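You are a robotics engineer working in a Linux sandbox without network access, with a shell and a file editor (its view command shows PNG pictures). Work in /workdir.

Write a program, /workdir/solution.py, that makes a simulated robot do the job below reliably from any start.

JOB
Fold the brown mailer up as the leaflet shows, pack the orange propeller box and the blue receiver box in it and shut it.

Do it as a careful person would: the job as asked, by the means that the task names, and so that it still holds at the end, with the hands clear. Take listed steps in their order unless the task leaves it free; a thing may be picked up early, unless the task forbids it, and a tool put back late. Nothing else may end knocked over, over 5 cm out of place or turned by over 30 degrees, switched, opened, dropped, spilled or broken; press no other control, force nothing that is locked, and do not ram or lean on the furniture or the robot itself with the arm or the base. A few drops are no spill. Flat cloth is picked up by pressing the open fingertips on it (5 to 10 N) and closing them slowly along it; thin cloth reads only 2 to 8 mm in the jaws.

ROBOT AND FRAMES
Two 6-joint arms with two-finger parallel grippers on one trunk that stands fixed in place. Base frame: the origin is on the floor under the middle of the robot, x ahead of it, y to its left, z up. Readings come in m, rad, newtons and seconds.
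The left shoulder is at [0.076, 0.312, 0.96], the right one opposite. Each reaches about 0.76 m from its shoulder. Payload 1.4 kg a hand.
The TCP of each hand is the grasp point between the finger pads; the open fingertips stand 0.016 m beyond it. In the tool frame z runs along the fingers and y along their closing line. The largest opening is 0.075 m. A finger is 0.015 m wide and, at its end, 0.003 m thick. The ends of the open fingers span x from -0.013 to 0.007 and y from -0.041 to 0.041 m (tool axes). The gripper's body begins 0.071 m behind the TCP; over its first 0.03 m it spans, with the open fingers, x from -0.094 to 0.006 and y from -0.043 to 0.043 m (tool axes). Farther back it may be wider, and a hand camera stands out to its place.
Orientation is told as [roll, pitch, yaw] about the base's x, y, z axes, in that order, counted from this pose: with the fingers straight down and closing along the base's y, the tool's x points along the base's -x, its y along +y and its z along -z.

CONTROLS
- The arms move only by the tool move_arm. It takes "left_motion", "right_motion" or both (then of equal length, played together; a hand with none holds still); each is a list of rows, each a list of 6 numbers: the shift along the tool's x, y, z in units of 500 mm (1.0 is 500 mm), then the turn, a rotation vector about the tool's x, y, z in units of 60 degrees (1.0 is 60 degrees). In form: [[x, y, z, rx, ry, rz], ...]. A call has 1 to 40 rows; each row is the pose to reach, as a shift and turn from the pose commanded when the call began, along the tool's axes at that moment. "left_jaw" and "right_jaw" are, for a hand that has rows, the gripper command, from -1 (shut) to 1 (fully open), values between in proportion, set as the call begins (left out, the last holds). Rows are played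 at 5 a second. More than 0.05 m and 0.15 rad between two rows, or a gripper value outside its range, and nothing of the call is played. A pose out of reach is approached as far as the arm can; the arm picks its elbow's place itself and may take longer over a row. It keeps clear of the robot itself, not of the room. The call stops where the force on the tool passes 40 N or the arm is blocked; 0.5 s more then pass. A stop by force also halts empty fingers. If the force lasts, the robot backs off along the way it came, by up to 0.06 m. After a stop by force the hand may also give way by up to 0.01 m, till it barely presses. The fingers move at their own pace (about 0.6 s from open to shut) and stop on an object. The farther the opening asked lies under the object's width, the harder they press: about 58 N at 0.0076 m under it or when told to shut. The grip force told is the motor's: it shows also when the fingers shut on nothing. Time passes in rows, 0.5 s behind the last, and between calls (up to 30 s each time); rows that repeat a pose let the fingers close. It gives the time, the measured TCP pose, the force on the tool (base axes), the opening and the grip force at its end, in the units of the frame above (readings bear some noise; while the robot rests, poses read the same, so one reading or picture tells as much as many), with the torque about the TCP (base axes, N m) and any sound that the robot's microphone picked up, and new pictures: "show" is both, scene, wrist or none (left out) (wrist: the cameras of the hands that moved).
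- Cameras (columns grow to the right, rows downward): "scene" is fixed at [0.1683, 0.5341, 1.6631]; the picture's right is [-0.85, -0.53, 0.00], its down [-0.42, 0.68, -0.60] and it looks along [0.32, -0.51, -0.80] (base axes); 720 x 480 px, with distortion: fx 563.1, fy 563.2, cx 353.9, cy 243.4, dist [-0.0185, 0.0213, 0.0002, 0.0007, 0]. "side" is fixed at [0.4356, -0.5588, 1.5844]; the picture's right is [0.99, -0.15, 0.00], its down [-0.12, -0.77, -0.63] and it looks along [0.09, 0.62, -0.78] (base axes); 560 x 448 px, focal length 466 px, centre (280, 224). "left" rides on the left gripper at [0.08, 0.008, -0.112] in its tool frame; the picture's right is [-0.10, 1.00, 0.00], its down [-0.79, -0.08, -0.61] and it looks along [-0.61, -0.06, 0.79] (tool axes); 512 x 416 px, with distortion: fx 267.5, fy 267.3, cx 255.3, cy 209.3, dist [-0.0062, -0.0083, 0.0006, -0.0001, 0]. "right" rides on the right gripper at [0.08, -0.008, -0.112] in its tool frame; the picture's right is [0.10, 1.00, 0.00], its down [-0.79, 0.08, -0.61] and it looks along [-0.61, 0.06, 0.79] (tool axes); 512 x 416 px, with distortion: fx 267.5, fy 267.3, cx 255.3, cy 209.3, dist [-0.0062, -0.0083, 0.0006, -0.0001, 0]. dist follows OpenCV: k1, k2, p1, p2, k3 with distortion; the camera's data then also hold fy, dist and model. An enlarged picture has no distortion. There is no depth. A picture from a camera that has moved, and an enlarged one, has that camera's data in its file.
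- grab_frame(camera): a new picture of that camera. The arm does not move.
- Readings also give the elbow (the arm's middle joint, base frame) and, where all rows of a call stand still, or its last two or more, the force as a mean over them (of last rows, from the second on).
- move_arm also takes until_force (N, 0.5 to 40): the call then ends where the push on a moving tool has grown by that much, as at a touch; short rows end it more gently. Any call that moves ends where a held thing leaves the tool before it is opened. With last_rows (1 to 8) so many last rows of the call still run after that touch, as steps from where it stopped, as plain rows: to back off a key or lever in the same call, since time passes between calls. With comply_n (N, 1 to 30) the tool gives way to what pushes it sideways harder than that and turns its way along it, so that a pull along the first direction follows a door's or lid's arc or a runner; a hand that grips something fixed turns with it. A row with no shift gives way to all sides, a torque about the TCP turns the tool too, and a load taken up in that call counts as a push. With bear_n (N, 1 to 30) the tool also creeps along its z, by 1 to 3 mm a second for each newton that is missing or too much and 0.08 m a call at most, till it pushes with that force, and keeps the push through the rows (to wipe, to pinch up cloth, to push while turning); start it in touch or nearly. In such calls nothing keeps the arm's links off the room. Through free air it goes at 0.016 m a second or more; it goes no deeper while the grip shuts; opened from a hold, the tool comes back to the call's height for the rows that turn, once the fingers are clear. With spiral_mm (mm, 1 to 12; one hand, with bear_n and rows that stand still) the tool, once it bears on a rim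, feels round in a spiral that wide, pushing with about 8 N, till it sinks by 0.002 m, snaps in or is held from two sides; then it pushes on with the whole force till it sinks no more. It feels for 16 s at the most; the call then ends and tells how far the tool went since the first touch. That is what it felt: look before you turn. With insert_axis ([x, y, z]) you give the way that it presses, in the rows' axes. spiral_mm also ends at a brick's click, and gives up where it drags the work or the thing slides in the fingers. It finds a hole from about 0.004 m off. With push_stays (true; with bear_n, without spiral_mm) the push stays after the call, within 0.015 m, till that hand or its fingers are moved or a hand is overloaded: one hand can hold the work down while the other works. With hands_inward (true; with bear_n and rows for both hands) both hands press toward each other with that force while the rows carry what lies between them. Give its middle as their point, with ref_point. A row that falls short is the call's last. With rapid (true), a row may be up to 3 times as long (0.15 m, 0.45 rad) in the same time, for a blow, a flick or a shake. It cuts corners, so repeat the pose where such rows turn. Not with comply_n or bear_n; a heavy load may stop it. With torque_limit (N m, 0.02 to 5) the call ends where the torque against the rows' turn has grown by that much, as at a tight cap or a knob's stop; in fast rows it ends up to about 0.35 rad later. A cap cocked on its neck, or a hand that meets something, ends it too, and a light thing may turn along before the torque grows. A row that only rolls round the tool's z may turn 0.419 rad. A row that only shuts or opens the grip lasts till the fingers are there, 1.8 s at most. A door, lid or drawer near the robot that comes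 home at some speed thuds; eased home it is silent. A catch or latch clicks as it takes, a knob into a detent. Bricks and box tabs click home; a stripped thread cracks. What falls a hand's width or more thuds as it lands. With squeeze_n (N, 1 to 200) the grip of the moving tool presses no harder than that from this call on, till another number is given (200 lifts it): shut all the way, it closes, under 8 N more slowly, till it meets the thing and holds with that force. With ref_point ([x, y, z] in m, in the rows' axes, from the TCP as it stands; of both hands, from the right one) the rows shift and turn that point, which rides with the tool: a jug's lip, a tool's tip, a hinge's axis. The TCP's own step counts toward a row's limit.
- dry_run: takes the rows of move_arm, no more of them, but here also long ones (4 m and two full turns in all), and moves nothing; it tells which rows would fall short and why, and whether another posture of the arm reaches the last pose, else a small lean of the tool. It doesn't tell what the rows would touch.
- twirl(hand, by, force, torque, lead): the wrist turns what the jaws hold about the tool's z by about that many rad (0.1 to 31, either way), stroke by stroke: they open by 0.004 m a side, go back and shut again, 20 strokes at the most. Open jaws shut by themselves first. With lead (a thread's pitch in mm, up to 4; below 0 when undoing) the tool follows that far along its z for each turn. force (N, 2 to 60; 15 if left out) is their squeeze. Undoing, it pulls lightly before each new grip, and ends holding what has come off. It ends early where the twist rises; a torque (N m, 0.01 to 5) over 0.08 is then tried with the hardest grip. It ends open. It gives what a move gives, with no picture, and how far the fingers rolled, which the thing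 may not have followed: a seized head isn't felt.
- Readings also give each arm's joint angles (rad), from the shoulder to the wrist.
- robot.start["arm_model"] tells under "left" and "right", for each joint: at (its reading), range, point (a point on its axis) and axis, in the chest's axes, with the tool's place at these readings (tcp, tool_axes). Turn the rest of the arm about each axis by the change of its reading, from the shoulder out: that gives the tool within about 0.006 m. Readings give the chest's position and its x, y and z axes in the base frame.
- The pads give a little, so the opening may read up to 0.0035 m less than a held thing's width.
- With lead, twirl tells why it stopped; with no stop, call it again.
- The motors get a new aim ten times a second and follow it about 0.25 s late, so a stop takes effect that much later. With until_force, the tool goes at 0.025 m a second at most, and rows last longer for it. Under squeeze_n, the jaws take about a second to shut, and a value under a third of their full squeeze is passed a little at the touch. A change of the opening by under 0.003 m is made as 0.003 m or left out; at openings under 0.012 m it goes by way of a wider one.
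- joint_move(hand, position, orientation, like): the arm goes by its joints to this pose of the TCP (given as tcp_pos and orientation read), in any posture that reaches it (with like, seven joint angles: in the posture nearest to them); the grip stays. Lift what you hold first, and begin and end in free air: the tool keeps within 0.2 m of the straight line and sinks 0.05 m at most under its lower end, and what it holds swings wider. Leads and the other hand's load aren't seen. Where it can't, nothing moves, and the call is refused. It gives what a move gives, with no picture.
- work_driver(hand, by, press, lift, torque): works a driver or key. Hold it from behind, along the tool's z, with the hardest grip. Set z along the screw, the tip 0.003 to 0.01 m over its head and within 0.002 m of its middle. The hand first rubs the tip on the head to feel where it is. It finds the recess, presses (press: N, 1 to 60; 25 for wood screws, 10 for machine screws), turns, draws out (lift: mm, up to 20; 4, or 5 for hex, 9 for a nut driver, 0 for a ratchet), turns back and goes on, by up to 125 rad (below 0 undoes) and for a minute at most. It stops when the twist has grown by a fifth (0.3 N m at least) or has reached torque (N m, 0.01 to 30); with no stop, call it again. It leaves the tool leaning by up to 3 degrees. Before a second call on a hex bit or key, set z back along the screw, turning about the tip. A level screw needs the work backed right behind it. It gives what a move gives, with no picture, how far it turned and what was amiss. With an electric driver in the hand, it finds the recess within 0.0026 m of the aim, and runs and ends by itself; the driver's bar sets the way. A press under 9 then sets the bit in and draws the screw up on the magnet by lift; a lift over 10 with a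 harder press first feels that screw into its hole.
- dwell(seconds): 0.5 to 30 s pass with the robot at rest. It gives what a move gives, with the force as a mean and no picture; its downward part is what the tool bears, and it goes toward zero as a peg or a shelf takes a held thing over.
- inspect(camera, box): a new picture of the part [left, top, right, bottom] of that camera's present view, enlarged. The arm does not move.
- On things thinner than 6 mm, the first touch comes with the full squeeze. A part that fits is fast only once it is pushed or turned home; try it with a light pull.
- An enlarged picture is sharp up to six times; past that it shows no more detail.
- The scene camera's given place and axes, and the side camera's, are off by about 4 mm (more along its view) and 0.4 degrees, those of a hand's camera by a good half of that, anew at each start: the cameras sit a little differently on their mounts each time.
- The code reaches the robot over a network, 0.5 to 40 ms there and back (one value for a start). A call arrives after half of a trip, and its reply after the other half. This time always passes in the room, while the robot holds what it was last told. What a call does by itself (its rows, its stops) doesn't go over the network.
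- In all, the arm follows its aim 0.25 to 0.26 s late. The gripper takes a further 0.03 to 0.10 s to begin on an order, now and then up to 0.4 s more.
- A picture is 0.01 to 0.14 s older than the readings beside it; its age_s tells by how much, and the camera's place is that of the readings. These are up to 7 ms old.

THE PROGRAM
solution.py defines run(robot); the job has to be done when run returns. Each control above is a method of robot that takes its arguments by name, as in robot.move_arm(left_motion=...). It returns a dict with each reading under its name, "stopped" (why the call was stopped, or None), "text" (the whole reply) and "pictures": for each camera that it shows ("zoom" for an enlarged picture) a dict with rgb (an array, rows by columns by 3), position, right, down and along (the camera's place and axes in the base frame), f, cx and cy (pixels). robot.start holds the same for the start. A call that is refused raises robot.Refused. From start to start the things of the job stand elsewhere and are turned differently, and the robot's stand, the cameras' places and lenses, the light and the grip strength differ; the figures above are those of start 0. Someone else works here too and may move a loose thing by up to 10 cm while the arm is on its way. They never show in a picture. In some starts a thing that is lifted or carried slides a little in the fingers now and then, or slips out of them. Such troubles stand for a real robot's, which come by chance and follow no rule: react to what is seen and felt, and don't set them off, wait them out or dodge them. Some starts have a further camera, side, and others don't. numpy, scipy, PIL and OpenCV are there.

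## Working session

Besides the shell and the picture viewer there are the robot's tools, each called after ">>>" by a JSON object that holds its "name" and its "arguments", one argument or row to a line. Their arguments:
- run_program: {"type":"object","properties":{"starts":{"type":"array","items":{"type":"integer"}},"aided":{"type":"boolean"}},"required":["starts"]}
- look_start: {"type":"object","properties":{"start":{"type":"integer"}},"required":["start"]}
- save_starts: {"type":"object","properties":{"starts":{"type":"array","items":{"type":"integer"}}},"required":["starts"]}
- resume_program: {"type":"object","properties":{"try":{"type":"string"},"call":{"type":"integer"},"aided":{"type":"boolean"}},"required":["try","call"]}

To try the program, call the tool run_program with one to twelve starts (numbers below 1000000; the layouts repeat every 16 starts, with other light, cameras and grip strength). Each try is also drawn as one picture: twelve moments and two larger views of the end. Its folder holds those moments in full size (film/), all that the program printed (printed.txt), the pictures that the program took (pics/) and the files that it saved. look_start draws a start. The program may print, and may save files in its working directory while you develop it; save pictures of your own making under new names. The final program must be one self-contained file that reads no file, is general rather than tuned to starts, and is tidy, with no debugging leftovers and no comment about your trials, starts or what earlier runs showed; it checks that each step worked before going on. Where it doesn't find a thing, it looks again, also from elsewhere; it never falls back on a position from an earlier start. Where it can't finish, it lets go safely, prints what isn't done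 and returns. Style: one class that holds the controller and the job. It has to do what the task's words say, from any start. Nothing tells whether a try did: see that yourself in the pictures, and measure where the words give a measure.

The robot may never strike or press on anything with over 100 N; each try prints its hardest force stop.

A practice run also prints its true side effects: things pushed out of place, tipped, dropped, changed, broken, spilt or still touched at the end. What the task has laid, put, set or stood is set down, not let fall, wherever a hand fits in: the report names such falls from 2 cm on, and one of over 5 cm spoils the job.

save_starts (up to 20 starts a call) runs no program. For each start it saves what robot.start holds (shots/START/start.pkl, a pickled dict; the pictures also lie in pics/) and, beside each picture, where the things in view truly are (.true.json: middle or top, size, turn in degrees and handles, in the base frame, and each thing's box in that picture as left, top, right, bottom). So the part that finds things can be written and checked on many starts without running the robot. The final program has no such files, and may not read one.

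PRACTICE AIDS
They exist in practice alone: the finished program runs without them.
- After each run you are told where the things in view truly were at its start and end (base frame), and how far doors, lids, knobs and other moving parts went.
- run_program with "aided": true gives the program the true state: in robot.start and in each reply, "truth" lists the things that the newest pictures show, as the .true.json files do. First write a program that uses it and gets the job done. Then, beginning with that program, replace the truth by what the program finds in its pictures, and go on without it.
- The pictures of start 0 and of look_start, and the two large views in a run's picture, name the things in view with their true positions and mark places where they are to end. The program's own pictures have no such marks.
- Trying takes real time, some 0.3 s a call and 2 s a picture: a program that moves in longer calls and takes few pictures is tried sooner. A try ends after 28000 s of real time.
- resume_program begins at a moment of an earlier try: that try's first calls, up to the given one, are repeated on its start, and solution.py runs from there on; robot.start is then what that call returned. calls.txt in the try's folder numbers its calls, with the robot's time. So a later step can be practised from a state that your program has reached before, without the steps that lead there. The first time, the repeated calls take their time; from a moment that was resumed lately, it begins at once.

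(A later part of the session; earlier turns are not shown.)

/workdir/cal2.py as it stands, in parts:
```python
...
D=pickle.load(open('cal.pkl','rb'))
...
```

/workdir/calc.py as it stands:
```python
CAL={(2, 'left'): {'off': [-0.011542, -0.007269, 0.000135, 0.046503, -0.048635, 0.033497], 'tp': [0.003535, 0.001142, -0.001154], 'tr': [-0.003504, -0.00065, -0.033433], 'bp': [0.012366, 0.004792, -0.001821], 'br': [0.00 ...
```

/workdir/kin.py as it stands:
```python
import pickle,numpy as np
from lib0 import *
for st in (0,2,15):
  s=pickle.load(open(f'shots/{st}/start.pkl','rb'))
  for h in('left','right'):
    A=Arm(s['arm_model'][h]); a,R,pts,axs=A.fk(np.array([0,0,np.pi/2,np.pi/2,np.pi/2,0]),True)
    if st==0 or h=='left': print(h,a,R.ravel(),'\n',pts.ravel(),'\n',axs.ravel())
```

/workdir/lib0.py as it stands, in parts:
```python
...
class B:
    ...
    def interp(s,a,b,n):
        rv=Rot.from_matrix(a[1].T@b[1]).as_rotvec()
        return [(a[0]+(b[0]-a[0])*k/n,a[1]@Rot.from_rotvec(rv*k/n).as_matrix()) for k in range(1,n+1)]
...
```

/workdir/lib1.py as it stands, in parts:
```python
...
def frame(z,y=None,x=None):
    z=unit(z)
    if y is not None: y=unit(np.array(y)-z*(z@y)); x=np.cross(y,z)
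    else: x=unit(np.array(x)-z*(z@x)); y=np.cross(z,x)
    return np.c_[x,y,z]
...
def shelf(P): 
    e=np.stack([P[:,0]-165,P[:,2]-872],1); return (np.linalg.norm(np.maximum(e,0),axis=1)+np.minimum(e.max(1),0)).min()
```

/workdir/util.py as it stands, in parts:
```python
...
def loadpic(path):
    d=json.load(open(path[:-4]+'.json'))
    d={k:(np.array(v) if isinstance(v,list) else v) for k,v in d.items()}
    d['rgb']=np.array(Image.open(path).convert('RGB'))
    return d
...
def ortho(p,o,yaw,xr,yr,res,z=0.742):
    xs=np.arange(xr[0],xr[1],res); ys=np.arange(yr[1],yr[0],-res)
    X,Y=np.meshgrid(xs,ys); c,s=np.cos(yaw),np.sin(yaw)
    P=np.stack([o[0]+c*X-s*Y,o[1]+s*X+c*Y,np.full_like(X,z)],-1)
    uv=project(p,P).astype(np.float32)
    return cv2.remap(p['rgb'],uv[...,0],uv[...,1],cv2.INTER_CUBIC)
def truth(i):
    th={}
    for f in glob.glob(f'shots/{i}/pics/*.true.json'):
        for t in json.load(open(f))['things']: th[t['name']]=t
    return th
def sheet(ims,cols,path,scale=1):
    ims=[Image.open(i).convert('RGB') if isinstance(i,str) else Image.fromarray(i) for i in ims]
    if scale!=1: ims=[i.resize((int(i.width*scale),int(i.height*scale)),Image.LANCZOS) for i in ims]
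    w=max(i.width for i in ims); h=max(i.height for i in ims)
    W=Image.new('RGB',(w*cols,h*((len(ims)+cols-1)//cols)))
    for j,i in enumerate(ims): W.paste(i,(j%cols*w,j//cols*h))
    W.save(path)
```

```bash
mkdir -p /workdir/src /workdir/old; cd /workdir; mv e[0-9]*.py t[123].py ov1.py kin.py old/
cat > src/a_head.py <<'E'
"""Fold the mailer, pack the two boxes and shut it.

Lengths are in mm and angles in degrees, except joint angles (rad). Poses are 4x4 matrices. The world frame is the
robot's base frame lifted to the table top. The mailer frame lies under the middle of the mailer's floor, with X along
its long side and Y toward the lid. A hand's pose is that of the point between its fingertips.
"""
import cv2
import numpy as np
from scipy.ndimage import map_coordinates
from scipy.optimize import least_squares
from scipy.spatial.transform import Rotation

SIDE = {'left': 1, 'right': -1}
OTHER = {'left': 'right', 'right': 'left'}
TABLE_HEIGHT = 740.0
CARD = 1.5
JOINT_RANGE = np.array([[-2.58, 3.02], [-1.54, 2.06], [0.035, 3.05], [-1.536, 1.536], [0.035, 3.107], [-2.06, 2.06]])


def shift(x=0.0, y=0.0, z=0.0):
    pose = np.eye(4)
    pose[:3, 3] = x, y, z
    return pose


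def turn(axis, degrees):
    """Rotation about the axis 'x', 'y' or 'z'."""
    i, j = {'x': (1, 2), 'y': (2, 0), 'z': (0, 1)}[axis]
    pose = np.eye(4)
    pose[i, i] = pose[j, j] = cos(degrees)
    pose[j, i] = sin(degrees)
    pose[i, j] = -pose[j, i]
    return pose


def twist(six):
    """Pose from a shift and a rotation vector in rad."""
    pose = shift(*six[:3])
    pose[:3, :3] = cv2.Rodrigues(np.array(six[3:], float))[0]
    return pose


def untwist(pose):
    return np.r_[pose[:3, 3], Rotation.from_matrix(pose[:3, :3]).as_rotvec()]


def sin(degrees):
    return np.sin(np.radians(degrees))


def cos(degrees):
    return np.cos(np.radians(degrees))


def wrap(degrees, period=360):
    return (degrees + period / 2) % period - period / 2


def heading(vector):
    return np.degrees(np.arctan2(vector[1], vector[0]))


def apply(pose, points):
    return np.asarray(points, float) @ pose[:3, :3].T + pose[:3, 3]


def hand_pose(point, camera, lean=0.0, tilt=0.0):
    """Fingers down at a point, the camera on the side with that heading. The wrist leans toward the camera's side by
    `lean`; `tilt` swings the fingers along their closing line, toward the heading camera + 90."""
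    return shift(*point) @ turn('z', camera) @ turn('x', tilt) @ turn('y', lean) @ turn('x', 180)


inv = np.linalg.inv


E
cat > src/b_card.py <<'E'
def mailer_panels():
    """The blank as name: (parent, distance of the crease from the middle, heading away from the crease, outline)."""
    def whole(half):
        return half + [(-x, y) for x, y in half[::-1]]

    panels = {
        'floor': (None, 0, 0, whole([(86, -51), (86, 51)])),
        'front': ('floor', 51, -90, whole([(5.2, -99.2), (9.1, -103), (10.5, -108.2), (84, -108.2), (84, -51)])),
        'back': ('floor', 51, 90, whole([(84, 51), (84, 108)])),
        'lid': ('back', 108, 90, whole([(78, 108), (78, 207.7)])),
        'tuck': ('lid', 207.7, 90, whole([(74, 207.7), (74, 238), (72.3, 247), (67.5, 254), (60.5, 259), (52, 260.5)]))}
    ear = [(83.4, 53), (127, 53), (130.5, 57), (130.5, 91.5), (106, 106), (83.4, 107)]
    wing = [(77.4, 110), (92, 114), (100, 120), (110, 130), (120, 142.5), (127, 154), (127, 187), (77.4, 204.5)]
    for end, sign, away in (('left ', -1, 180), ('right ', 1, 0)):
        for name, parent, crease, outline in (
                ('front ear', 'front', 83.4, [(x, -y) for x, y in ear[::-1]]),
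                ('back ear', 'back', 83.4, ear),
                ('outer', 'floor', 86, [(86, -52), (142.8, -52), (142.8, 52), (86, 52)]),
                ('top', end + 'outer', 142.8, [(142.8, -49.3), (147.5, -49.3), (147.5, 49.3), (142.8, 49.3)]),
                ('inner', end + 'top', 147.5, [(147.5, -49.3), (203.6, -46.3), (203.6, 46.3), (147.5, 49.3)]),
                ('wing', 'lid', 77.4, wing)):
            panels[end + name] = (parent, crease, away, [(sign * x, y) for x, y in outline[::sign]])
    return {name: (*rest, np.c_[outline, np.zeros(len(outline))]) for name, (*rest, outline) in panels.items()}


PANELS = mailer_panels()


class Unfinished(Exception):
    """A step could not be done."""


E
cat > src/c_motion.py <<'E'
class MailerJob:
    def __init__(self, robot):
        self.robot = robot
        self.reply = robot.start
        self.error = {hand: np.zeros(24) for hand in SIDE}
        self.command = {hand: self.read_pose(hand) for hand in SIDE}
        self.aim = {hand: self.tip(hand) for hand in SIDE}
        self.mailer = np.eye(4)
        self.fold = dict.fromkeys(PANELS, 0.0)

    # ---------------------------------------------------------------- arm model

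    @staticmethod
    def links(hand, joints):
        """Frames at the shoulder, elbow, forearm's end, wrist and fingertips."""
        side, q = SIDE[hand], np.degrees(joints)
        shoulder = shift(60, 300 * side, 960 - TABLE_HEIGHT) @ turn('z', -side * q[0]) @ shift(20) @ turn('y', q[1])
        elbow = shoulder @ shift(z=264) @ turn('y', q[2])
        forearm = elbow @ shift(-60, 0, 245) @ turn('y', q[3] - 180)
        wrist = forearm @ shift(z=-74) @ turn('x', side * (q[4] - 90))
        return shoulder, elbow, forearm, wrist, wrist @ turn('z', side * q[5]) @ turn('y', 180) @ shift(44, 0, 182.3)

    @staticmethod
    def solve(hand, pose):
        """Joint angles for a fingertip pose of the ideal arm, and the slack (rad) to its limits."""
        side = SIDE[hand]
        wrist = apply(pose, [-44, 0, -182.3]) - [60, 300 * side, 960 - TABLE_HEIGHT]
        swing = np.arctan2(wrist[1], wrist[0])
        m = turn('z', -np.degrees(swing)) @ pose @ turn('y', 180)
        pitch = np.arctan2(m[0, 2], m[2, 2])
        out, up = np.hypot(*wrist[:2]) - 20 + 74 * np.sin(pitch), wrist[2] + 74 * np.cos(pitch)
        upper, fore = 264, np.hypot(245, 60)
        stretch = (out ** 2 + up ** 2 - upper ** 2 - fore ** 2) / (2 * upper * fore)
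        bend = np.arccos(np.clip(stretch, -1, 1))
        q2 = np.arctan2(out, up) - np.arctan2(fore * np.sin(bend), upper + fore * np.cos(bend))
        q3 = bend + np.arctan2(60, 245)
        q = np.array([-side * swing, q2, q3, pitch + np.pi - q2 - q3, np.pi / 2 - side * np.arcsin(np.clip(m[1, 2], -1, 1)),
                      side * np.arctan2(m[1, 0], m[1, 1])])
        return q, min((q - JOINT_RANGE[:, 0]).min(), (JOINT_RANGE[:, 1] - q).min(), 2 * (0.97 - stretch))

    def weight_torques(self, hand, joints):
        shoulder, elbow, forearm, wrist, tips = self.links(hand, joints)
        pivots = np.array([frame[:3, 3] for frame in (shoulder, elbow, forearm, wrist, wrist)])
        axes = np.array([shoulder[:3, 1]] * 3 + [SIDE[hand] * wrist[:3, 0], SIDE[hand] * wrist[:3, 2]])
        centres = np.array([pivots[:2].mean(0), pivots[1:3].mean(0), pivots[3], pivots[3], apply(tips, [-40, 0, -96])])
        arms = (centres[None] - pivots[:, None]) * np.triu(np.tile([1.5, 1.0, 0.45, 0.4, 0.6], (5, 1)))[..., None]
        arms = arms.sum(1) * 9.8e-3
        return np.r_[0, arms[:, 0] * axes[:, 1] - arms[:, 1] * axes[:, 0]]

    def mount(self, hand, error):
        foot = shift(60, 300 * SIDE[hand], 180)
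        return foot @ twist(error[18:24]) @ inv(foot)

    def true_pose(self, hand, read):
        """Where the fingertips are when the motors give this pose. The error holds the joints' offsets and sag, and the
        misalignments of the hand and of the arm's foot."""
        error, joints = self.error[hand], self.solve(hand, read)[0]
        joints = joints + error[:6] + error[6:12] * self.weight_torques(hand, joints)
        return self.mount(hand, error) @ self.links(hand, joints)[-1] @ twist(error[12:18])

    def joints_for(self, hand, pose):
        """Motor angles that bring the fingertips to a true pose, and the slack to the limits."""
        error = self.error[hand]
        joints, slack = self.solve(hand, inv(self.mount(hand, error)) @ pose @ inv(twist(error[12:18])))
        joints = joints - error[:6] - error[6:12] * self.weight_torques(hand, joints)
        return joints, min(slack, (joints - JOINT_RANGE[:, 0]).min(), (JOINT_RANGE[:, 1] - joints).min())

    # ---------------------------------------------------------------- readings

    def read_pose(self, hand):
        pose = shift(*np.array(self.reply[hand + '_tcp_pos']) * 1000 - [0, 0, TABLE_HEIGHT])
        pose[:3, :3] = Rotation.from_euler('xyz', self.reply[hand + '_orientation']).as_matrix()
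        return pose @ turn('y', 180) @ shift(z=16)

    def tip(self, hand):
        return self.true_pose(hand, self.read_pose(hand))

    def local_tip(self, hand):
        return inv(self.mailer) @ self.tip(hand)

    def opening(self, hand):
        return self.reply[hand + '_grip_width'] * 1000

    def push(self, hand):
        return self.reply[hand + '_force'][2]

    # ---------------------------------------------------------------- motion

    def play(self, paths, jaws=None, **options):
        """Play a list of true poses for each hand, one a row. Tells whether all of them were played."""
        count = max(len(path) for path in paths.values())
        for first in range(0, count, 40):
            ends = {}
            for hand, path in paths.items():
                origin = inv(self.command[hand] @ shift(z=-16))
                poses = [path[min(i, len(path) - 1)] for i in range(first, min(first + 40, count))]
                solved = [self.joints_for(hand, pose) for pose in poses]
                if min(slack for _, slack in solved) < -0.04:
                    raise Unfinished(f'the {hand} arm cannot reach')
                reads = [self.links(hand, joints)[-1] for joints, _ in solved]
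                rows = [untwist(origin @ read @ shift(z=-16)) / np.repeat([500, np.pi / 3], 3) for read in reads]
                options[hand + '_motion'] = np.array(rows).tolist()
                if jaws and hand in jaws:
                    options[hand + '_jaw'] = float(np.clip(jaws[hand] / 37.5 - 1, -1, 1))
                ends[hand] = reads[-1], poses[-1]
            self.reply = self.robot.move_arm(**options)
            for hand in paths:
                self.command[hand], self.aim[hand] = ends[hand]
            if self.reply['stopped'] or not self.reply['text'].startswith('time_s'):
                self.resync(paths)
                return False
        return True

    def resync(self, hands):
        for hand in hands:
            self.command[hand], self.aim[hand] = self.read_pose(hand), self.tip(hand)

    def line(self, start, poses, pace):
        """Rows along straight pieces through the poses, at most `pace` mm apart."""
        rows = []
        for end in poses:
            way, swing = end[:3, 3] - start[:3, 3], untwist(inv(start) @ end)[3:]
            count = int(max(np.linalg.norm(way) / pace, np.linalg.norm(swing) / min(0.12, pace / 100)) + 0.999) or 1
            rows += [shift(*way * k) @ start @ twist([0, 0, 0, *swing * k]) for k in np.arange(1, count + 1) / count]
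            start = end
        return rows

    def move(self, hand, *poses, pace=20, jaw=None, rest=1, **options):
        rows = self.line(self.aim[hand], poses or [self.aim[hand]], pace)
        return self.play({hand: rows + rows[-1:] * rest}, None if jaw is None else {hand: jaw}, **options)

    def rise(self, hand, height, **options):
        return self.move(hand, shift(z=height) @ self.aim[hand], **options)

    def route(self, hand, goal, height):
        """Rows that go up to a height, over by the joints, and down to the goal."""
        def above(pose):
            return shift(z=max(0, height - pose[2, 3])) @ pose

        start, end = above(self.aim[hand]), above(goal)
        first, last = self.joints_for(hand, start)[0], self.joints_for(hand, end)[0]
        over = []
        for k in np.linspace(0, 1, 2 + int(np.abs(last - first).max() / 0.08))[1:]:
            pose = self.true_pose(hand, self.links(hand, first + k * (last - first))[-1])
            pose[:3, 3] = start[:3, 3] + k * (end[:3, 3] - start[:3, 3])
            over.append(pose)
        return self.line(self.aim[hand], [start] + over[:-1] + [end, goal], 35)

    def travel(self, goals, height, jaws=None):
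        """Bring the hands to their goals over everything lower than the height."""
        routes = {hand: self.route(hand, goal, height) for hand, goal in goals.items()}
        return self.play({hand: rows + rows[-1:] for hand, rows in routes.items()}, jaws, squeeze_n=200)

    def parked(self, hand):
        return hand_pose([300, 330 * SIDE[hand], 170], 150 * SIDE[hand], 10)

    def at(self, point, camera, lean=0.0, tilt=0.0):
        """A hand pose given in the mailer frame."""
        return self.mailer @ hand_pose(point, camera, lean, tilt)

    def press(self, hand, force, depth=25):
        """Lower the hand until it bears on something with that force."""
        start = self.aim[hand][2, 3]
        while start - self.aim[hand][2, 3] < depth:
            held_up = self.tip(hand)[2, 3] - self.aim[hand][2, 3] > 1.5
            if held_up and self.push(hand) > force - 1.5:
                return True
            self.rise(hand, -np.clip((force - self.push(hand)) / 4.5, 0.7, 2.5), rest=0)
        return False

E
cat > dev.py <<'E'
# ---- development harness
import pickle, base64, zlib, time
from scipy.spatial import cKDTree
np.set_printoptions(precision=1,suppress=True,linewidth=200)
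class Proxy:
    def __init__(s,r,n=0): s._r=r; s.n=n; s.start=r.start; s.Refused=r.Refused; s.truth={}; s.note(r.start)
    def note(s,o):
        for t in o.get('truth',[]) if isinstance(o,dict) else []: s.truth[t['name']]=t
    def __getattr__(s,k):
        f=getattr(s._r,k)
        def g(**kw):
            s.n+=1; o=f(**kw); s.note(o)
            if k=='move_arm':
                if o['stopped']: print('STOP',s.n,o['stopped'][:150])
                elif not o['text'].startswith('time_s'): print('NOTE',s.n,o['text'].split('time_s')[0][:250])
                for w in ('click','thud','crack','sound'):
                    if w in o['text']: i=o['text'].find(w); print('SOUND',s.n,o['text'][max(0,i-30):i+50].replace('\n',' ')); break
            return o
        return g
def tname(n):
    return 'brown mailer '+{'front':'front wall','back':'back wall','tuck':'tuck flap'}.get(n,n).replace('outer','outer wall').replace('inner','inner wall').replace(' top',' wall top').replace('wing','lid wing')
def _box(lo,hi,st):
    g=[np.linspace(a,b,max(2,int(np.ceil((b-a)/st))+1)) for a,b in zip(lo,hi)]
    P=np.stack(np.meshgrid(*g,indexing='ij'),-1).reshape(-1,3); return P[((P==lo)|(P==hi)).any(1)]
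def _cyl(a,b,r,st):
    a,b=np.array(a,float),np.array(b,float); d=b-a; L=np.linalg.norm(d); d/=L
    u=np.cross(d,[.3,.5,.81]); u/=np.linalg.norm(u); v=np.cross(d,u); t=np.linspace(0,2*np.pi,int(2*np.pi*r/st)+1)[:-1]
    ring=np.outer(np.cos(t),u)+np.outer(np.sin(t),v)
    return np.vstack([a+d*s+ring*r for s in np.linspace(0,L,int(L/st)+2)]+[a+ring[::2]*r/2,b+ring[::2]*r/2,[a,b]])
def _fing():
    P=[]
    for d in np.r_[0,3,7,np.arange(12,85,6)]:
        x0=np.interp(d,[0,16,40,58,68,72,90],[-8,-20,-40,-60,-90,-95,-95]); x1=np.interp(d,[0,30],[4.5,6]); t=np.interp(d,[0,30,75,90],[3,9.5,25,25])
        for x in np.linspace(x0,x1,int((x1-x0)/7)+2):
            tt=3+(t-3)*np.clip((x-x0)/(-20-x0+1e-9),.45,1) if x<-20 else t
            P+=[(x,0,-d),(x,tt,-d)]+([(x,tt/2,-d)] if tt>10 and x in(x0,x1) else [])
    return np.array(P)
_F=_fing()
_B={sg:np.vstack([_box([-94,-43,-101],[6,43,-87],10),_cyl([-48,0,-101],[-48,0,-206],30,11),_box([-104,-15,-128],[-80,15,-91],10),_box([-15,-6+8*sg,-135],[66,6+8*sg,-123],12),_box([66,-13+8*sg,-146],[97,13+8*sg,-115],10)]) for sg in(1,-1)}
def cloud(j,h,T,w,arm=True):
    P=apply(T,np.vstack([_F+[0,w/2,0],(_F+[0,w/2,0])*[1,-1,1],_B[SIDE[h]]]))
    if not arm: return P
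    S,E,G,W,_=j.links(h,j.solve(h,T)[0]); y=S[:3,1]; A=lambda F,*p:apply(F,p)
    return np.vstack([P,_cyl(A(G,25,0,-74),A(G,90,0,-74),33,14),_cyl(A(G,35,0,-44),G[:3,3],30,16),_cyl(G[:3,3]-y*42,G[:3,3]+y*42,36,16),_cyl(G[:3,3],A(E,-60,0,0),36,20),_cyl(E[:3,3]-y*50,E[:3,3]+y*50,50,22)])
def pframes(ang):
    T={}
    for n,(par,c,a,_) in PANELS.items():
        H=turn('z',a)@shift(c); T[n]=shift(z=.75) if par is None else T[par]@H@turn('y',-ang.get(n,0))@inv(H)
    return T
def polydist(P,poly):
    a=poly[:,:2]; b=np.roll(a,-1,0); d=b-a; v=P[:,None,:2]-a
    t=np.clip((v*d).sum(-1)/(d*d).sum(-1),0,1); e=np.linalg.norm(v-t[...,None]*d,axis=-1).min(1)
    cr=((a[:,1]>P[:,None,1])!=(b[:,1]>P[:,None,1]))&(v[...,0]<v[...,1]*d[:,0]/(d[:,1]+1e-12))
    return np.hypot(np.where(cr.sum(1)%2,0,e),P[:,2])
def shelfgap(P):
    e=np.stack([P[:,0]-172,P[:,2]-155],1); return (np.linalg.norm(np.maximum(e,0),axis=1)+np.minimum(e.max(1),0)).min()
def cardgap(j,P,ang,lim=12):
    T=pframes(ang); g={n:polydist(apply(inv(j.mailer@T[n]),P),PANELS[n][3]).min() for n in PANELS}
    return {n:round(float(v)) for n,v in g.items() if v<lim}
class Dev(MailerJob):
    AIDED=True; CHECK=True
    def play(s,paths,jaws=None,**o):
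        if s.CHECK:
            n=max(map(len,paths.values())); w={h:(jaws or {}).get(h,s.opening(h)) for h in SIDE}; lo=dict(gap=999,shelf=999,slack=9)
            for i in sorted({*range(0,n,3),n-1}):
                T={h:paths[h][min(i,len(paths[h])-1)] if h in paths else s.aim[h] for h in SIDE}
                P={h:cloud(s,h,T[h],w[h]) for h in SIDE}
                lo['gap']=min(lo['gap'],cKDTree(P['left']).query(P['right'][::2],distance_upper_bound=40)[0].min())
                for h in paths: lo['shelf']=min(lo['shelf'],shelfgap(P[h])); lo['slack']=min(lo['slack'],s.joints_for(h,T[h])[1])
            if lo['gap']<12 or lo['shelf']<3 or lo['slack']<.02: print('WARN',s.robot.n+1,list(paths),{k:round(float(v),2) for k,v in lo.items()})
        return MailerJob.play(s,paths,jaws,**o)
    def usecal(s,st):
        for h in SIDE:
            c=CAL[st,h]; tool=shift(z=-16)@twist(np.r_[np.array(c['tp'])*1000,c['tr']])@shift(z=16)
            s.error[h]=np.r_[c['off'],c['sag'],untwist(tool),np.array(c['bp'])*1000,c['br']]; s.aim[h]=s.true_pose(h,s.command[h])
    def zoom(s,p=(0,0,30),half=150,cam=None):
        cam=cam or getattr(s,'CAM','scene'); pics=s.__dict__.setdefault('_pics',{})
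        if cam not in pics: pics[cam]={k:v for k,v in s.robot.grab_frame(camera=cam)['pictures'][cam].items() if k!='rgb'}
        c=pics[cam]; d=(apply(s.mailer,p)+[0,0,740])/1000-c['position']; z=d@c['along']; u,v=c['f']*(d@c['right'])/z+c['cx'],c['f']*(d@c['down'])/z+c['cy']; r=c['f']*half/1000/z
        W,H=(720,480) if cam=='scene' else (560,448)
        return s.robot.inspect(camera=cam,box=[int(max(0,u-r)),int(max(0,v-r)),int(min(W,u+r)),int(min(H,v+r))])
    def true_state(s):
        t=s.robot.truth; m=t['brown mailer']
        return shift(m['centre'][0]*1000,m['centre'][1]*1000)@turn('z',m['yaw']),{n:t[tname(n)]['now'] if tname(n) in t else 0. for n in PANELS}
    def cheat(s,*a,**k):
        s.zoom(*a,**k); s.mailer,s.fold=s.true_state()
    def say(s,tag,hands='',parts=(),pic=None):
        if pic is not None: s.zoom(*pic)
        out=[s.robot.n,tag]
        for h in SIDE:
            if h[0] in hands:
                p=s.local_tip(h)[:3,3]; out+=[h[0],p,'e',p-(inv(s.mailer)@s.aim[h])[:3,3],'F',(s.mailer[:3,:3].T@s.reply[h+'_force']).round(),'w',round(s.opening(h),1)]
        if parts and 'brown mailer' in s.robot.truth:
            M,f=s.true_state(); D=inv(s.mailer)@M; out+=[[f[n] for n in parts],D[:2,3].round(),round(heading(D[:,0])),s.robot.truth['brown mailer']['tilt']]
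        print(*out)
    def check(s,name):
        d={k:v for k,v in s.__dict__.items() if k not in('robot','reply','start')}; d['_n']=s.robot.n; d['_truth']=s.robot.truth
        pickle.dump(d,open(f'ck_{name}.pkl','wb')); print('CK',name,s.robot.n,'t',s.reply['time_s'])
def begin(robot,cls=None):
    j=(cls or Dev)(Proxy(robot))
    if CK:
        d=pickle.loads(zlib.decompress(base64.b64decode(CK))); j.robot.n=d.pop('_n'); j.robot.truth=d.pop('_truth'); j.__dict__.update(d)
    return j
E
cat > mk.py <<'E'
import sys,glob,base64,zlib,pickle,os
a=sys.argv[1:]
s=''.join(open(f).read() for f in sorted(glob.glob('src/*.py')) if a and not f.endswith('z_run.py') or not a)
if a:
    ck=''
    if len(a)>1:
        d=glob.glob(f'runs/{a[1]}*')[0]; b=open(f'{d}/ck_{a[2]}.pkl','rb').read(); ck=base64.b64encode(zlib.compress(b)).decode()
        print('try',os.path.basename(d),'call',pickle.loads(b)['_n'])
    s+='\n'+open('calc.py').read()+f'CK={ck!r}\n'+open('dev.py').read()+open(a[0]).read()
open('solution.py','w').write(s); compile(s,'s','exec')
E
cat > off.py <<'E'
import glob,pickle,sys
exec(''.join(open(f).read() for f in sorted(glob.glob('/workdir/src/*.py')) if not f.endswith('z_run.py'))+'\n'+open('/workdir/calc.py').read()+"CK=''\n"+open('/workdir/dev.py').read())
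class Stub:
    Refused=Exception
    def __init__(s,i): s.start=pickle.load(open(f'/workdir/shots/{i}/start.pkl','rb'))
def draw(j,clouds,ang,c=(0,0,100),half=240,px=400):
    T=pframes(ang); out=[]
    for V in (np.array([[1,0,0],[0,1,0]]),np.array([[1,0,0],[0,0,1]]),np.array([[0,1,0],[0,0,1]])):
        im=np.full((px,px,3),255,np.uint8); f=lambda P:(((P-c)@V.T)*[1,-1]*px/2/half+px/2).astype(np.int32)
        for P,col in zip(clouds,((0,0,255),(255,0,0),(0,160,0))):
            for u in f(apply(inv(j.mailer),P)): cv2.circle(im,tuple(map(int,u)),0,col,-1)
        for n in PANELS: cv2.polylines(im,[f(apply(T[n],PANELS[n][3]))],True,(0,90,150),1,cv2.LINE_AA)
        out.append(im)
    return np.hstack(out)
def report(j,tag,ang,**hands):
    P={h:cloud(j,h,T,w) for h,(T,w) in hands.items()}
    print(tag,*[f"{h[0]}: slack {j.joints_for(h,hands[h][0])[1]:.2f} shelf {shelfgap(P[h]):.0f} z {P[h][len(_F)*2:,2].min():.0f} {cardgap(j,P[h],ang)}" for h in P],*(['gap',round(cKDTree(P['left']).query(P['right'])[0].min())] if len(P)>1 else []))
    return list(P.values())
E
cat > t.py <<'E'
from off import *
for i in (0,2,7):
    j=begin(Stub(i))
    for h in SIDE:
        q,s=j.solve(h,j.read_pose(h)); print(((q-np.array(j.reply[h+'_joint angles'])[[0,1,3,4,5,6]])*1000),s,np.abs(j.links(h,q)[-1]-j.read_pose(h)).max())
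j=begin(Stub(2)); j.usecal(2)
ns={}; exec(open('lib0.py').read()+open('lib1.py').read(),ns)
for h in SIDE:
    A=ns['Arm'](j.reply['arm_model'][h]); q=ns['joints'](j.reply,h); a,R=ns['truefk'](A,CAL[2,h],q); print((a+R@[0,0,.016])*1000-[0,0,740],j.tip(h)[:3,3]*1, ns['grav'](A,q)*10,j.weight_torques(h,q)*10)
    print((j.links(h,j.joints_for(h,j.tip(h))[0])[-1]-j.read_pose(h))[:3,3]*1000, j.joints_for(h,j.parked(h)))
t=time.time()
for i in range(100): j.joints_for(h,j.aim[h])
print(time.time()-t)
E
python t.py
```

```text
[-0.1  0.4 -0.1  0.2  0.1 -0.1] 0.23675626285386708 8.526512829121202e-14
[-0.3  1.2  0.7  0.  -1.1 -0.3] 0.2639564285510898 4.263256414560601e-14
[ 0.1 -0.7  2.4 -1.8  0.6  0.1] 0.23780629588237545 1.7053025658242404e-13
[-0.1  0.6 -1.5  0.6 -0.3 -0.1] 0.1354373665336437 5.684341886080802e-14
[ 0.  -0.5  0.6 -0.5  0.   1. ] 0.23653019443909185 5.684341886080802e-14
[ 1.3 -0.1  0.4  0.3  1.7  1.3] 0.2616534185910484 1.1368683772161603e-13
[355.6737 479.5227 199.3263] [355.7839 479.6679 198.9953] [ 0.     85.6657 49.8674  1.6772 -0.1596  0.0025] [ 0.     83.9052 48.118  -0.0733 -0.1477  0.0024]
[-123.7885  -87.8997  -29.5439] (array([-0.0556, -0.1266,  2.1449,  0.9413,  1.512 , -0.6533]), np.float64(0.5471523846392805))
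[ 231.2635 -484.5662  249.7156] [ 231.8089 -484.9262  249.9318] [ 0.     55.1134 49.7082  1.6487 -0.2196  0.0024] [ 0.     53.341  47.9634 -0.1078 -0.1988  0.0023]
[-177.3953  127.6793   -5.1761] (array([-0.0863, -0.1199,  2.1453,  0.9322,  1.4584, -0.5969]), np.float64(0.5553950214555159))
0.015465736389160156
```

```bash
cd /workdir; python - <<'E'
from util import *
t=truth(2)
for k,v in t.items():
    if 'brown mailer ' not in k: print(k,v.get('centre',v.get('top')),v.get('size'),v.get('yaw'))
ims=[]
for i in range(16):
    p=loadpic(f'shots/{i}/pics/000_scene.png'); a=ortho(p,[0,0],-np.pi/2,(-.6,.6),(.1,.9),.0025).copy()
    for x in (.2,.3,.4,.5,.6,.7,.8): cv2.line(a,(0,int((.9-x)/.0025)),(12,int((.9-x)/.0025)),(255,0,0),1)
    for y in np.arange(-.5,.6,.1): cv2.line(a,(int((.6+y)/.0025),305),(int((.6+y)/.0025),320),(255,0,0) if abs(y)>.01 else (0,255,0),1)
    cv2.putText(a,str(i),(15,20),0,.7,(255,0,0),2); ims.append(a)
sheet(ims,4,'v/a.png')
E
```

```text
brown mailer [0.392, -0.06, 0.741] [0.171, 0.102, 0.002] -84.0
orange propeller box [0.579, 0.179, 0.748] [0.11, 0.038, 0.017] 143.0
blue receiver box [0.53, -0.328, 0.748] [0.066, 0.046, 0.017] -76.0
arm [0.512, 0.645, 0.763] [0.119, 0.03, 0.046] 40.0
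gold thumb nut [0.459, 0.654, 0.768] [0.025, 0.025, 0.016] -90.0
top deck [0.459, 0.6, 0.766] [0.132, 0.056, 0.018] -90.0
carbon bottom plate [0.459, 0.6, 0.754] [0.134, 0.066, 0.028] -90.0
scrap tray [0.469, 0.345, 0.755] [0.1, 0.19, 0.03] -90.0
quadcopter motor [0.334, -0.635, 0.754] [0.028, 0.028, 0.029] -50.0
yellow flight battery [0.409, -0.565, 0.75] [0.07, 0.026, 0.021] -78.0
```

View /workdir/v/a.png

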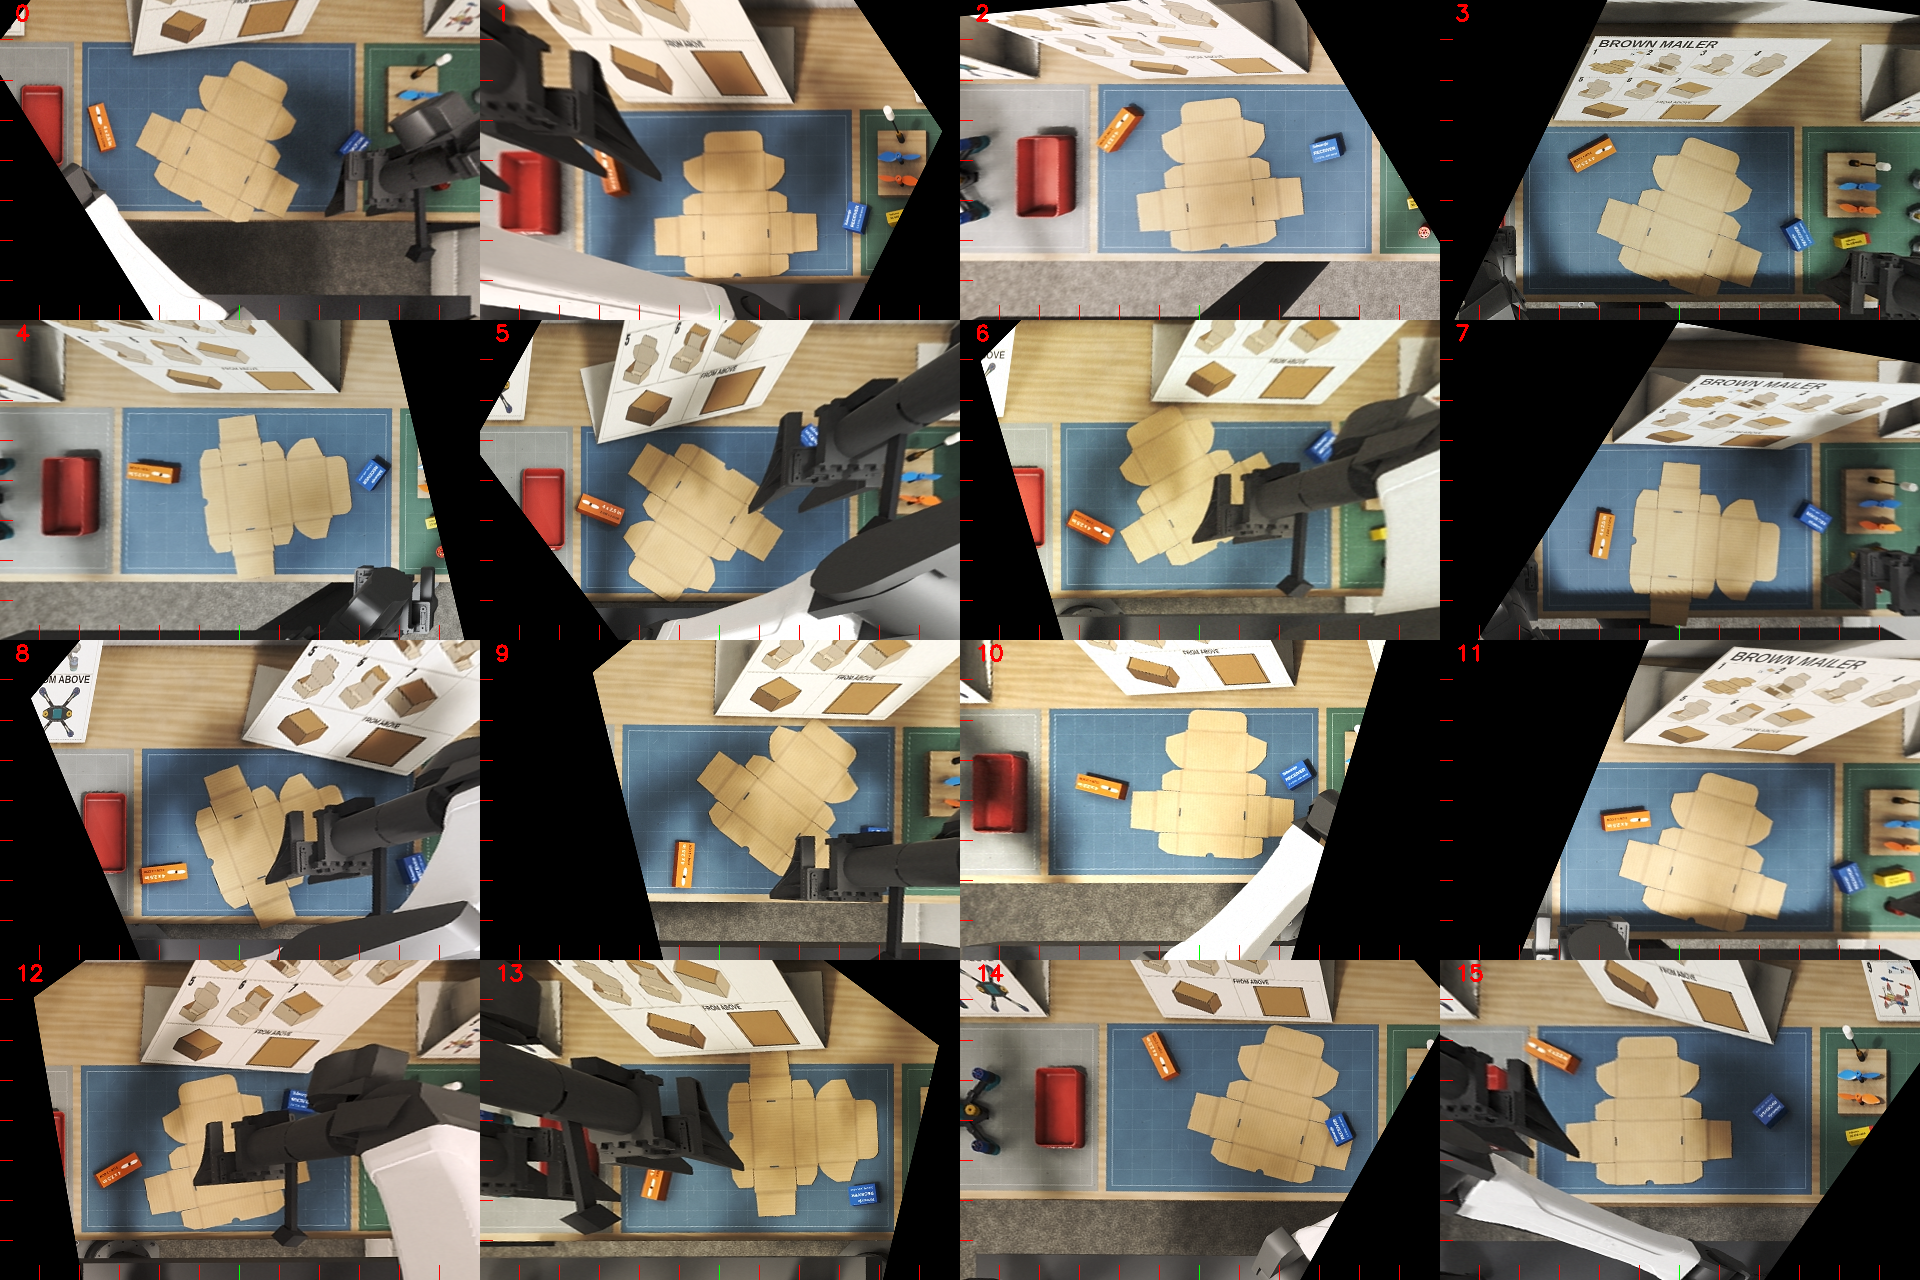

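```bash
cd /workdir; cat > src/f_steps.py <<'E'
    # ---------------------------------------------------------------- sliding the mailer

    def reachable(self, hand, poses):
        """The least slack along the poses; negative also where the hand would come near the robot's own shelf."""
        slack = min(self.joints_for(hand, pose)[1] for pose in poses)
        corners = [[-104, 43, -87], [-104, -43, -87], [-104, 0, -128], [97, 0, -146], [97, 0, -115], [-48, 0, -206]]
        points = np.vstack([apply(pose, corners) for pose in poses])
        return min(slack, np.maximum(points[:, 0] - 195, points[:, 2] - 185).min() / 100)

    def slide(self, hand, poses, width, force, height):
        """Press two fingertips on a thing at the first pose and take it along the others."""
        self.travel({hand: shift(z=7) @ poses[0]}, height, {hand: width})
        if not self.press(hand, force):
            return False
        sunk = shift(z=self.aim[hand][2, 3] - poses[0][2, 3])
        self.move(hand, *[sunk @ pose for pose in poses[1:]], pace=14)
        for _ in range(2):
            lag = poses[-1][:2, 3] - self.tip(hand)[:2, 3]
            if np.linalg.norm(lag) > 4:
                self.move(hand, shift(*np.clip(lag, -20, 20)) @ self.aim[hand], pace=8)
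        eased = self.tip(hand)
        eased[2, 3] = self.aim[hand][2, 3]
        self.move(hand, eased, shift(z=8) @ eased, pace=6, rest=0)
        return self.rise(hand, 20, rest=0)

    def slide_plan(self, goal, pivot, spots, cameras, leans):
        """The hand and poses that take the mailer farthest toward the goal, turning it about the pivot."""
        way = apply(goal, pivot) - apply(self.mailer, pivot)
        swing = wrap(heading(goal[:, 0]) - heading(self.mailer[:, 0]))
        places = [shift(*way * k) @ self.mailer @ shift(*pivot) @ turn('z', swing * k) @ inv(shift(*pivot))
                  for k in np.linspace(0, 1, 13)]
        for count in (13, 9, 6, 4):
            plans = [(hand, [place @ hand_pose([*spot, CARD], camera, lean) for place in places[:count]], spot)
                     for hand in SIDE for spot in spots for camera in cameras for lean in leans]
            scores = [min(0.3, self.reachable(hand, poses[::2] + poses[-1:])) - np.hypot(*spot) / 2000
                      for hand, poses, spot in plans]
            hand, poses, _ = plans[int(np.argmax(scores))]
            if self.reachable(hand, poses) > 0.05:
                return hand, poses
        raise Unfinished('the mailer lies out of reach')

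    def bring_mailer(self, goal, flat):
        """Slide the mailer to a pose in which both arms can work on it."""
        for _ in range(5):
            off = inv(goal) @ self.mailer
            if np.hypot(*off[:2, 3]) < 14 and abs(heading(off[:, 0])) < 5:
                return
            if flat:
                spots = [(0, 0), (0, 70), (0, 150), (-90, 0), (90, 0), (0, -55)]
                hand, poses = self.slide_plan(goal, [0, 48, 0], spots, range(0, 360, 30), [0])
            else:
                hand, poses = self.slide_plan(goal, [0, 0, 0], [(-35, -5), (0, -5), (35, -5)], [0, 180], [0, 20])
            self.park(OTHER[hand])
            self.slide(hand, poses, 70 if flat else 40, 6, 60 if flat else 130)
            self.look(hand)
        raise Unfinished('the mailer would not slide into place')

    def park(self, *hands):
        away = {hand: self.parked(hand) for hand in hands if np.abs(self.aim[hand] - self.parked(hand)).max() > 1}
        if away:
            self.travel(away, 170)

    # ---------------------------------------------------------------- folding

    def crease(self, panel):
        """Frame on the table under a panel's crease in the flat blank, x pointing away from the middle."""
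        return self.mailer @ turn('z', PANELS[panel][2]) @ shift(PANELS[panel][1])

    def across(self, crease, pad, out, lean, reach):
        """A hand that closes across a crease, its camera toward the robot and its fingers swung outward by `out`. The
        point `pad` lies on the closing line at the fingertips, `reach` outward of the middle."""
        side = -np.sign(crease[0, 1])
        middle = np.array(pad) - reach * np.array([cos(out), 0, sin(out)])
        return crease @ hand_pose(middle, 90 * side, lean, -side * out)

    def loosen(self, hand, panel, along, length, lean, height):
        """Raise a flat flap a little: one fingertip bears inside the crease while the other takes the flap's edge and
        swings it up."""
        crease, width = self.crease(panel), min(75, length + 17.5)
        self.travel({hand: self.across(crease, [-11, along, 9], -1.2, lean, -width / 2)}, height, {hand: width})
        if not self.press(hand, 22):
            return
        self.move(hand, jaw=0, rest=8, squeeze_n=10)
        width, depth = self.opening(hand), self.aim[hand][2, 3] + 1.5
        inner = (inv(crease) @ self.tip(hand))[0, 3] - width / 2
        for out in np.arange(2.5, 31, 2.5):
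            if self.opening(hand) < length - 8:
                break
            self.move(hand, self.across(crease, [inner, along, depth], out, lean, -width / 2), pace=3)
            depth -= np.clip((24 - self.push(hand)) / 6, -1, 1.5)
            self.say('loosen %.0f'%out, hand[0])
        self.move(hand, shift(z=2) @ self.tip(hand), jaw=75, rest=4, squeeze_n=200)
        self.rise(hand, 40, rest=0)

    def hold(self, hand, pose, width, height, force=14):
        self.travel({hand: shift(z=8) @ pose}, height, {hand: width})
        if not self.press(hand, force):
            raise Unfinished('found nothing to bear on')

    def ramp(self, crease, angle, radius, along, out, beyond, width, lean=12):
        """The outer finger's pad on a flap's edge that stands at an angle, the fingertip `beyond` it."""
        edge = [radius * cos(angle), along, CARD + radius * sin(angle)]
        return self.across(crease, edge, out, lean, width / 2) @ shift(z=beyond)

    def fold_front(self):
        crease = self.crease('front')
        self.hold('left', self.at([0, 36, CARD], 90, 38), 66, 60)
        self.say('hold','l')

        def pose(angle, radius):
            return self.ramp(crease, angle, radius, -22, np.interp(angle, [16, 50, 140], [-24, -28, -24]),
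                             np.interp(angle, [16, 50, 90, 140], [7, 10, 10, 6]), 24)

        self.travel({'right': pose(14, 68)}, 70, {'right': 24})
        self.move('right', pose(16, 57), *[pose(angle, 53) for angle in range(20, 141, 4)], pace=8)
        self.say('front on','lr',['front','left front ear'],())
        self.robot.dwell(seconds=30)
        self.move('right', *[pose(angle, 55) for angle in range(136, 69, -6)], pace=8, rest=0)
        self.rise('right', 45)
        self.say('front off','lr',['front','left front ear'],())

    def fold_back(self):
        crease = self.crease('back')
        self.hold('right', self.at([0, -12, CARD], -90, 24), 66, 100)
        self.say('hold','r')

        def under(angle, radius):
            return self.ramp(crease, angle, radius, 0, np.interp(angle, [4, 20, 50, 80], [-24, -28, -22, 0]),
                             np.interp(angle, [4, 15, 50], [7, 12, 16]), 40)

        def holding(angle, back=0):
            hinge = np.array([57 * cos(angle), 0, 57 * sin(angle) + CARD / 2])
            return self.across(crease, hinge + 73 * np.array([sin(back), 0, cos(back)]), -back, 12, 0)

        P=['back','lid','tuck','left back ear']
        self.travel({'left': under(3.8, 219)}, 70, {'left': 40})
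        self.say('under','l',P,((0,200,20),100))
        for angles in (range(4,21,2),range(22,51,4),range(52,81,4)):
            self.move('left', *[under(angle, np.interp(angle, [4, 10, 50, 80], [208, 204, 197, 192])) for angle in angles], pace=10)
            self.say('lift','l',P,((0,100,80),180))
        self.move('left', holding(80), pace=10)
        self.say('down','lr',P,((0,100,80),180))
        self.move('left', jaw=0, rest=5)
        self.move('left', holding(88), holding(96), holding(102), pace=6)
        self.say('pinch','lr',P,((0,50,80),180))
        self.rise('right', 10, rest=0)
        self.move('right', self.at([0, -45, 80], -90, 35), self.at([0, -110, 100], -90, 35))
        for angles in (range(106,123,4),range(126,141,4)):
            self.move('left', *[holding(angle) for angle in angles], pace=6)
            self.say('over','l',P,((0,50,80),180))
        self.robot.dwell(seconds=30)
        self.move('left', *[holding(angle, (138 - angle) / 3) for angle in range(134, 85, -4)], pace=6)
        self.say('back','l',P,((0,50,80),180))
        self.move('left', jaw=45, rest=3)
        self.move('left', self.aim['left'] @ shift(z=-95))
        self.say('off','l',P,((0,50,80),180))

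E
cat > x1.py <<'E'
class D(Dev):
    def look(s,hand=None): s.rise(hand,40); s.cheat((0,50,0),250); print('look',s.mailer[:2,3],round(heading(s.mailer[:,0])),s.reply['time_s'])
def run(robot):
    j=begin(robot,D); j.usecal(2); j.mailer,j.fold=j.true_state()
    j.park('left','right')
    j.bring_mailer(shift(395,-90),True); j.check('placed')
    j.park('left'); j.loosen('right','front',-25,57.2,15,60); j.say('loose','',['front'],()); j.park('right'); j.cheat()
    j.loosen('left','tuck',0,52.8,15,60); j.say('loose','',['tuck','lid','back'],((0,200,0),100)); j.cheat(); j.check('loose')
    j.fold_front(); j.rise('left',30); j.park('left'); j.cheat(); j.check('front')
    j.fold_back(); j.check('back')
E
python mk.py x1.py
```

```text
(no output)
```

>>> {"name": "run_program", "arguments": {
  "starts": [2],
  "aided": true
}}

```text
start 2: the program crashed; ended at 85 s after 60 calls; force stops 0; side effects: none; picture: runs/028_start2/film.png
truly, at the start (base frame, m): brown mailer middle [0.392, -0.06, 0.741], turned -84.0 degrees; orange propeller box middle [0.579, 0.179, 0.748], turned 143.0 degrees; brown mailer inside top [0.396, -0.06, 0.742], turned -84.0 degrees; blue receiver box middle [0.53, -0.328, 0.748], turned -76.0 degrees; arm middle [0.406, 0.555, 0.763], turned -140.0 degrees; gold thumb nut middle [0.459, 0.546, 0.768], turned -90.0 degrees; top deck middle [0.459, 0.6, 0.766], turned -90.0 degrees; carbon bottom plate middle [0.459, 0.6, 0.754], turned -90.0 degrees; scrap tray middle [0.469, 0.345, 0.755], turned -90.0 degrees; arm middle [0.512, 0.555, 0.763], turned -40.0 degrees; arm middle [0.406, 0.645, 0.763], turned 140.0 degrees; gold thumb nut middle [0.459, 0.654, 0.768], turned -90.0 degrees; quadcopter motor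 middle [0.334, -0.57, 0.754], turned 30.0 degrees; quadcopter motor middle [0.334, -0.635, 0.754], turned -50.0 degrees; yellow flight battery middle [0.409, -0.565, 0.75], turned -78.0 degrees; arm middle [0.512, 0.645, 0.763], turned 40.0 degrees
truly, at the end (base frame, m): brown mailer middle [0.435, -0.084, 0.741], turned -76.0 degrees; orange propeller box middle [0.579, 0.179, 0.748], turned 143.0 degrees; brown mailer inside top [0.439, -0.083, 0.742], turned -76.0 degrees; blue receiver box middle [0.53, -0.328, 0.748], turned -76.0 degrees; brown mailer front wall middle [0.358, -0.103, 0.741], turned to 0.1 degrees (shut 90.0, open 0.0); brown mailer left front ear middle [0.335, 0.0, 0.741], turned to 0.0 degrees (shut 90.0, open 0.0); brown mailer left outer wall middle [0.408, 0.027, 0.741], turned to 0.0 degrees (shut 90.0, open 0.0); brown mailer right front ear middle [0.384, -0.205, 0.741], turned to 0.0 degrees (shut 90.0, open 0.0); brown mailer back wall middle [0.513, -0.066, 0.741], turned to -0.0 degrees (shut 90.0, open 0.0); brown mailer right outer wall middle [0.462, -0.196, 0.741], turned to 0.0 degrees (shut 90.0, open 0.0); brown mailer left wall top middle [0.401, 0.057, 0.741], turned to 0.0 degrees (shut 90.0, open 0.0); brown mailer left back ear middle [0.486, 0.037, 0.741], turned to 0.1 degrees (shut 90.0, open 0.0); brown mailer right wall top middle [0.469, -0.225, 0.741], turned to -0.0 degrees (shut 90.0, open 0.0); brown mailer right back ear middle [0.536, -0.169, 0.741], turned to 0.0 degrees (shut 90.0, open 0.0); brown mailer left inner wall middle [0.394, 0.086, 0.741], turned to 0.0 degrees (shut 90.0, open 0.0); brown mailer right inner wall middle [0.476, -0.255, 0.741], turned to -0.0 degrees (shut 90.0, open 0.0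)
truly, parts that move: brown mailer right inner wall turns from 90 (shut) to 0 (open) degrees: -0 at the start, -0 to -0 on the way, -0 at the end; brown mailer right front ear turns from 90 (shut) to 0 (open) degrees: -0 at the start, -0 to -0 on the way, 0 at the end; brown mailer right wall top turns from 90 (shut) to 0 (open) degrees: -0 at the start, -0 to -0 on the way, -0 at the end; brown mailer right outer wall turns from 90 (shut) to 0 (open) degrees: -0 at the start, -0 to 0.1 on the way, 0 at the end; brown mailer left inner wall turns from 90 (shut) to 0 (open) degrees: -0 at the start, -0 to -0 on the way, 0 at the end; brown mailer right back ear turns from 90 (shut) to 0 (open) degrees: 0 at the start, 0 to 0 on the way, 0 at the end; brown mailer left wall top turns from 90 (shut) to 0 (open) degrees: -0 at the start, -0 to -0 on the way, 0 at the end; brown mailer back wall turns from 90 (shut) to 0 (open) degrees: -0 at the start, -0 to -0 on the way, -0 at the end
look [407. -72.] -81 21.8
look [420. -80.] -78 37.0
look [429. -81.] -77 52.9
look [435. -83.] -77 68.8
look [435. -84.] -76 85.0
Traceback (most recent call last):
  File "solution.py", line 546, in run
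    j.bring_mailer(shift(395,-90),True); j.check('placed')
    ~~~~~~~~~~~~~~^^^^^^^^^^^^^^^^^^^^^
  File "solution.py", line 333, in bring_mailer
    raise Unfinished('the mailer would not slide into place')
<run_path>.Unfinished: the mailer would not slide into place
```

```bash
cd /workdir; cat > x1.py <<'E'
def run(robot):
    j=begin(robot); j.usecal(2); j.mailer,j.fold=j.true_state()
    j.park('left','right'); h='right'
    for force in (6,12,20):
        j.cheat()
        j.travel({h:j.at([0,0,9],-90)},60,{h:70}); j.say('above','r')
        j.press(h,force); j.say('press','r'); z=j.aim[h][2,3]; print(j.reply[h+'_moment'],j.tip(h)[2,:3]*57.3)
        for a in (10,20,30):
            j.move(h,j.at([0,0,z],-90+a),pace=10); j.say(f'rot {a}','r',['front'],()); print(np.array(j.reply[h+'_moment'])*100,j.tip(h)[2,:3]*57.3,round(heading(j.local_tip(h)[:,0])))
        j.rise(h,20)
E
python mk.py x1.py
```

```text
(no output)
```

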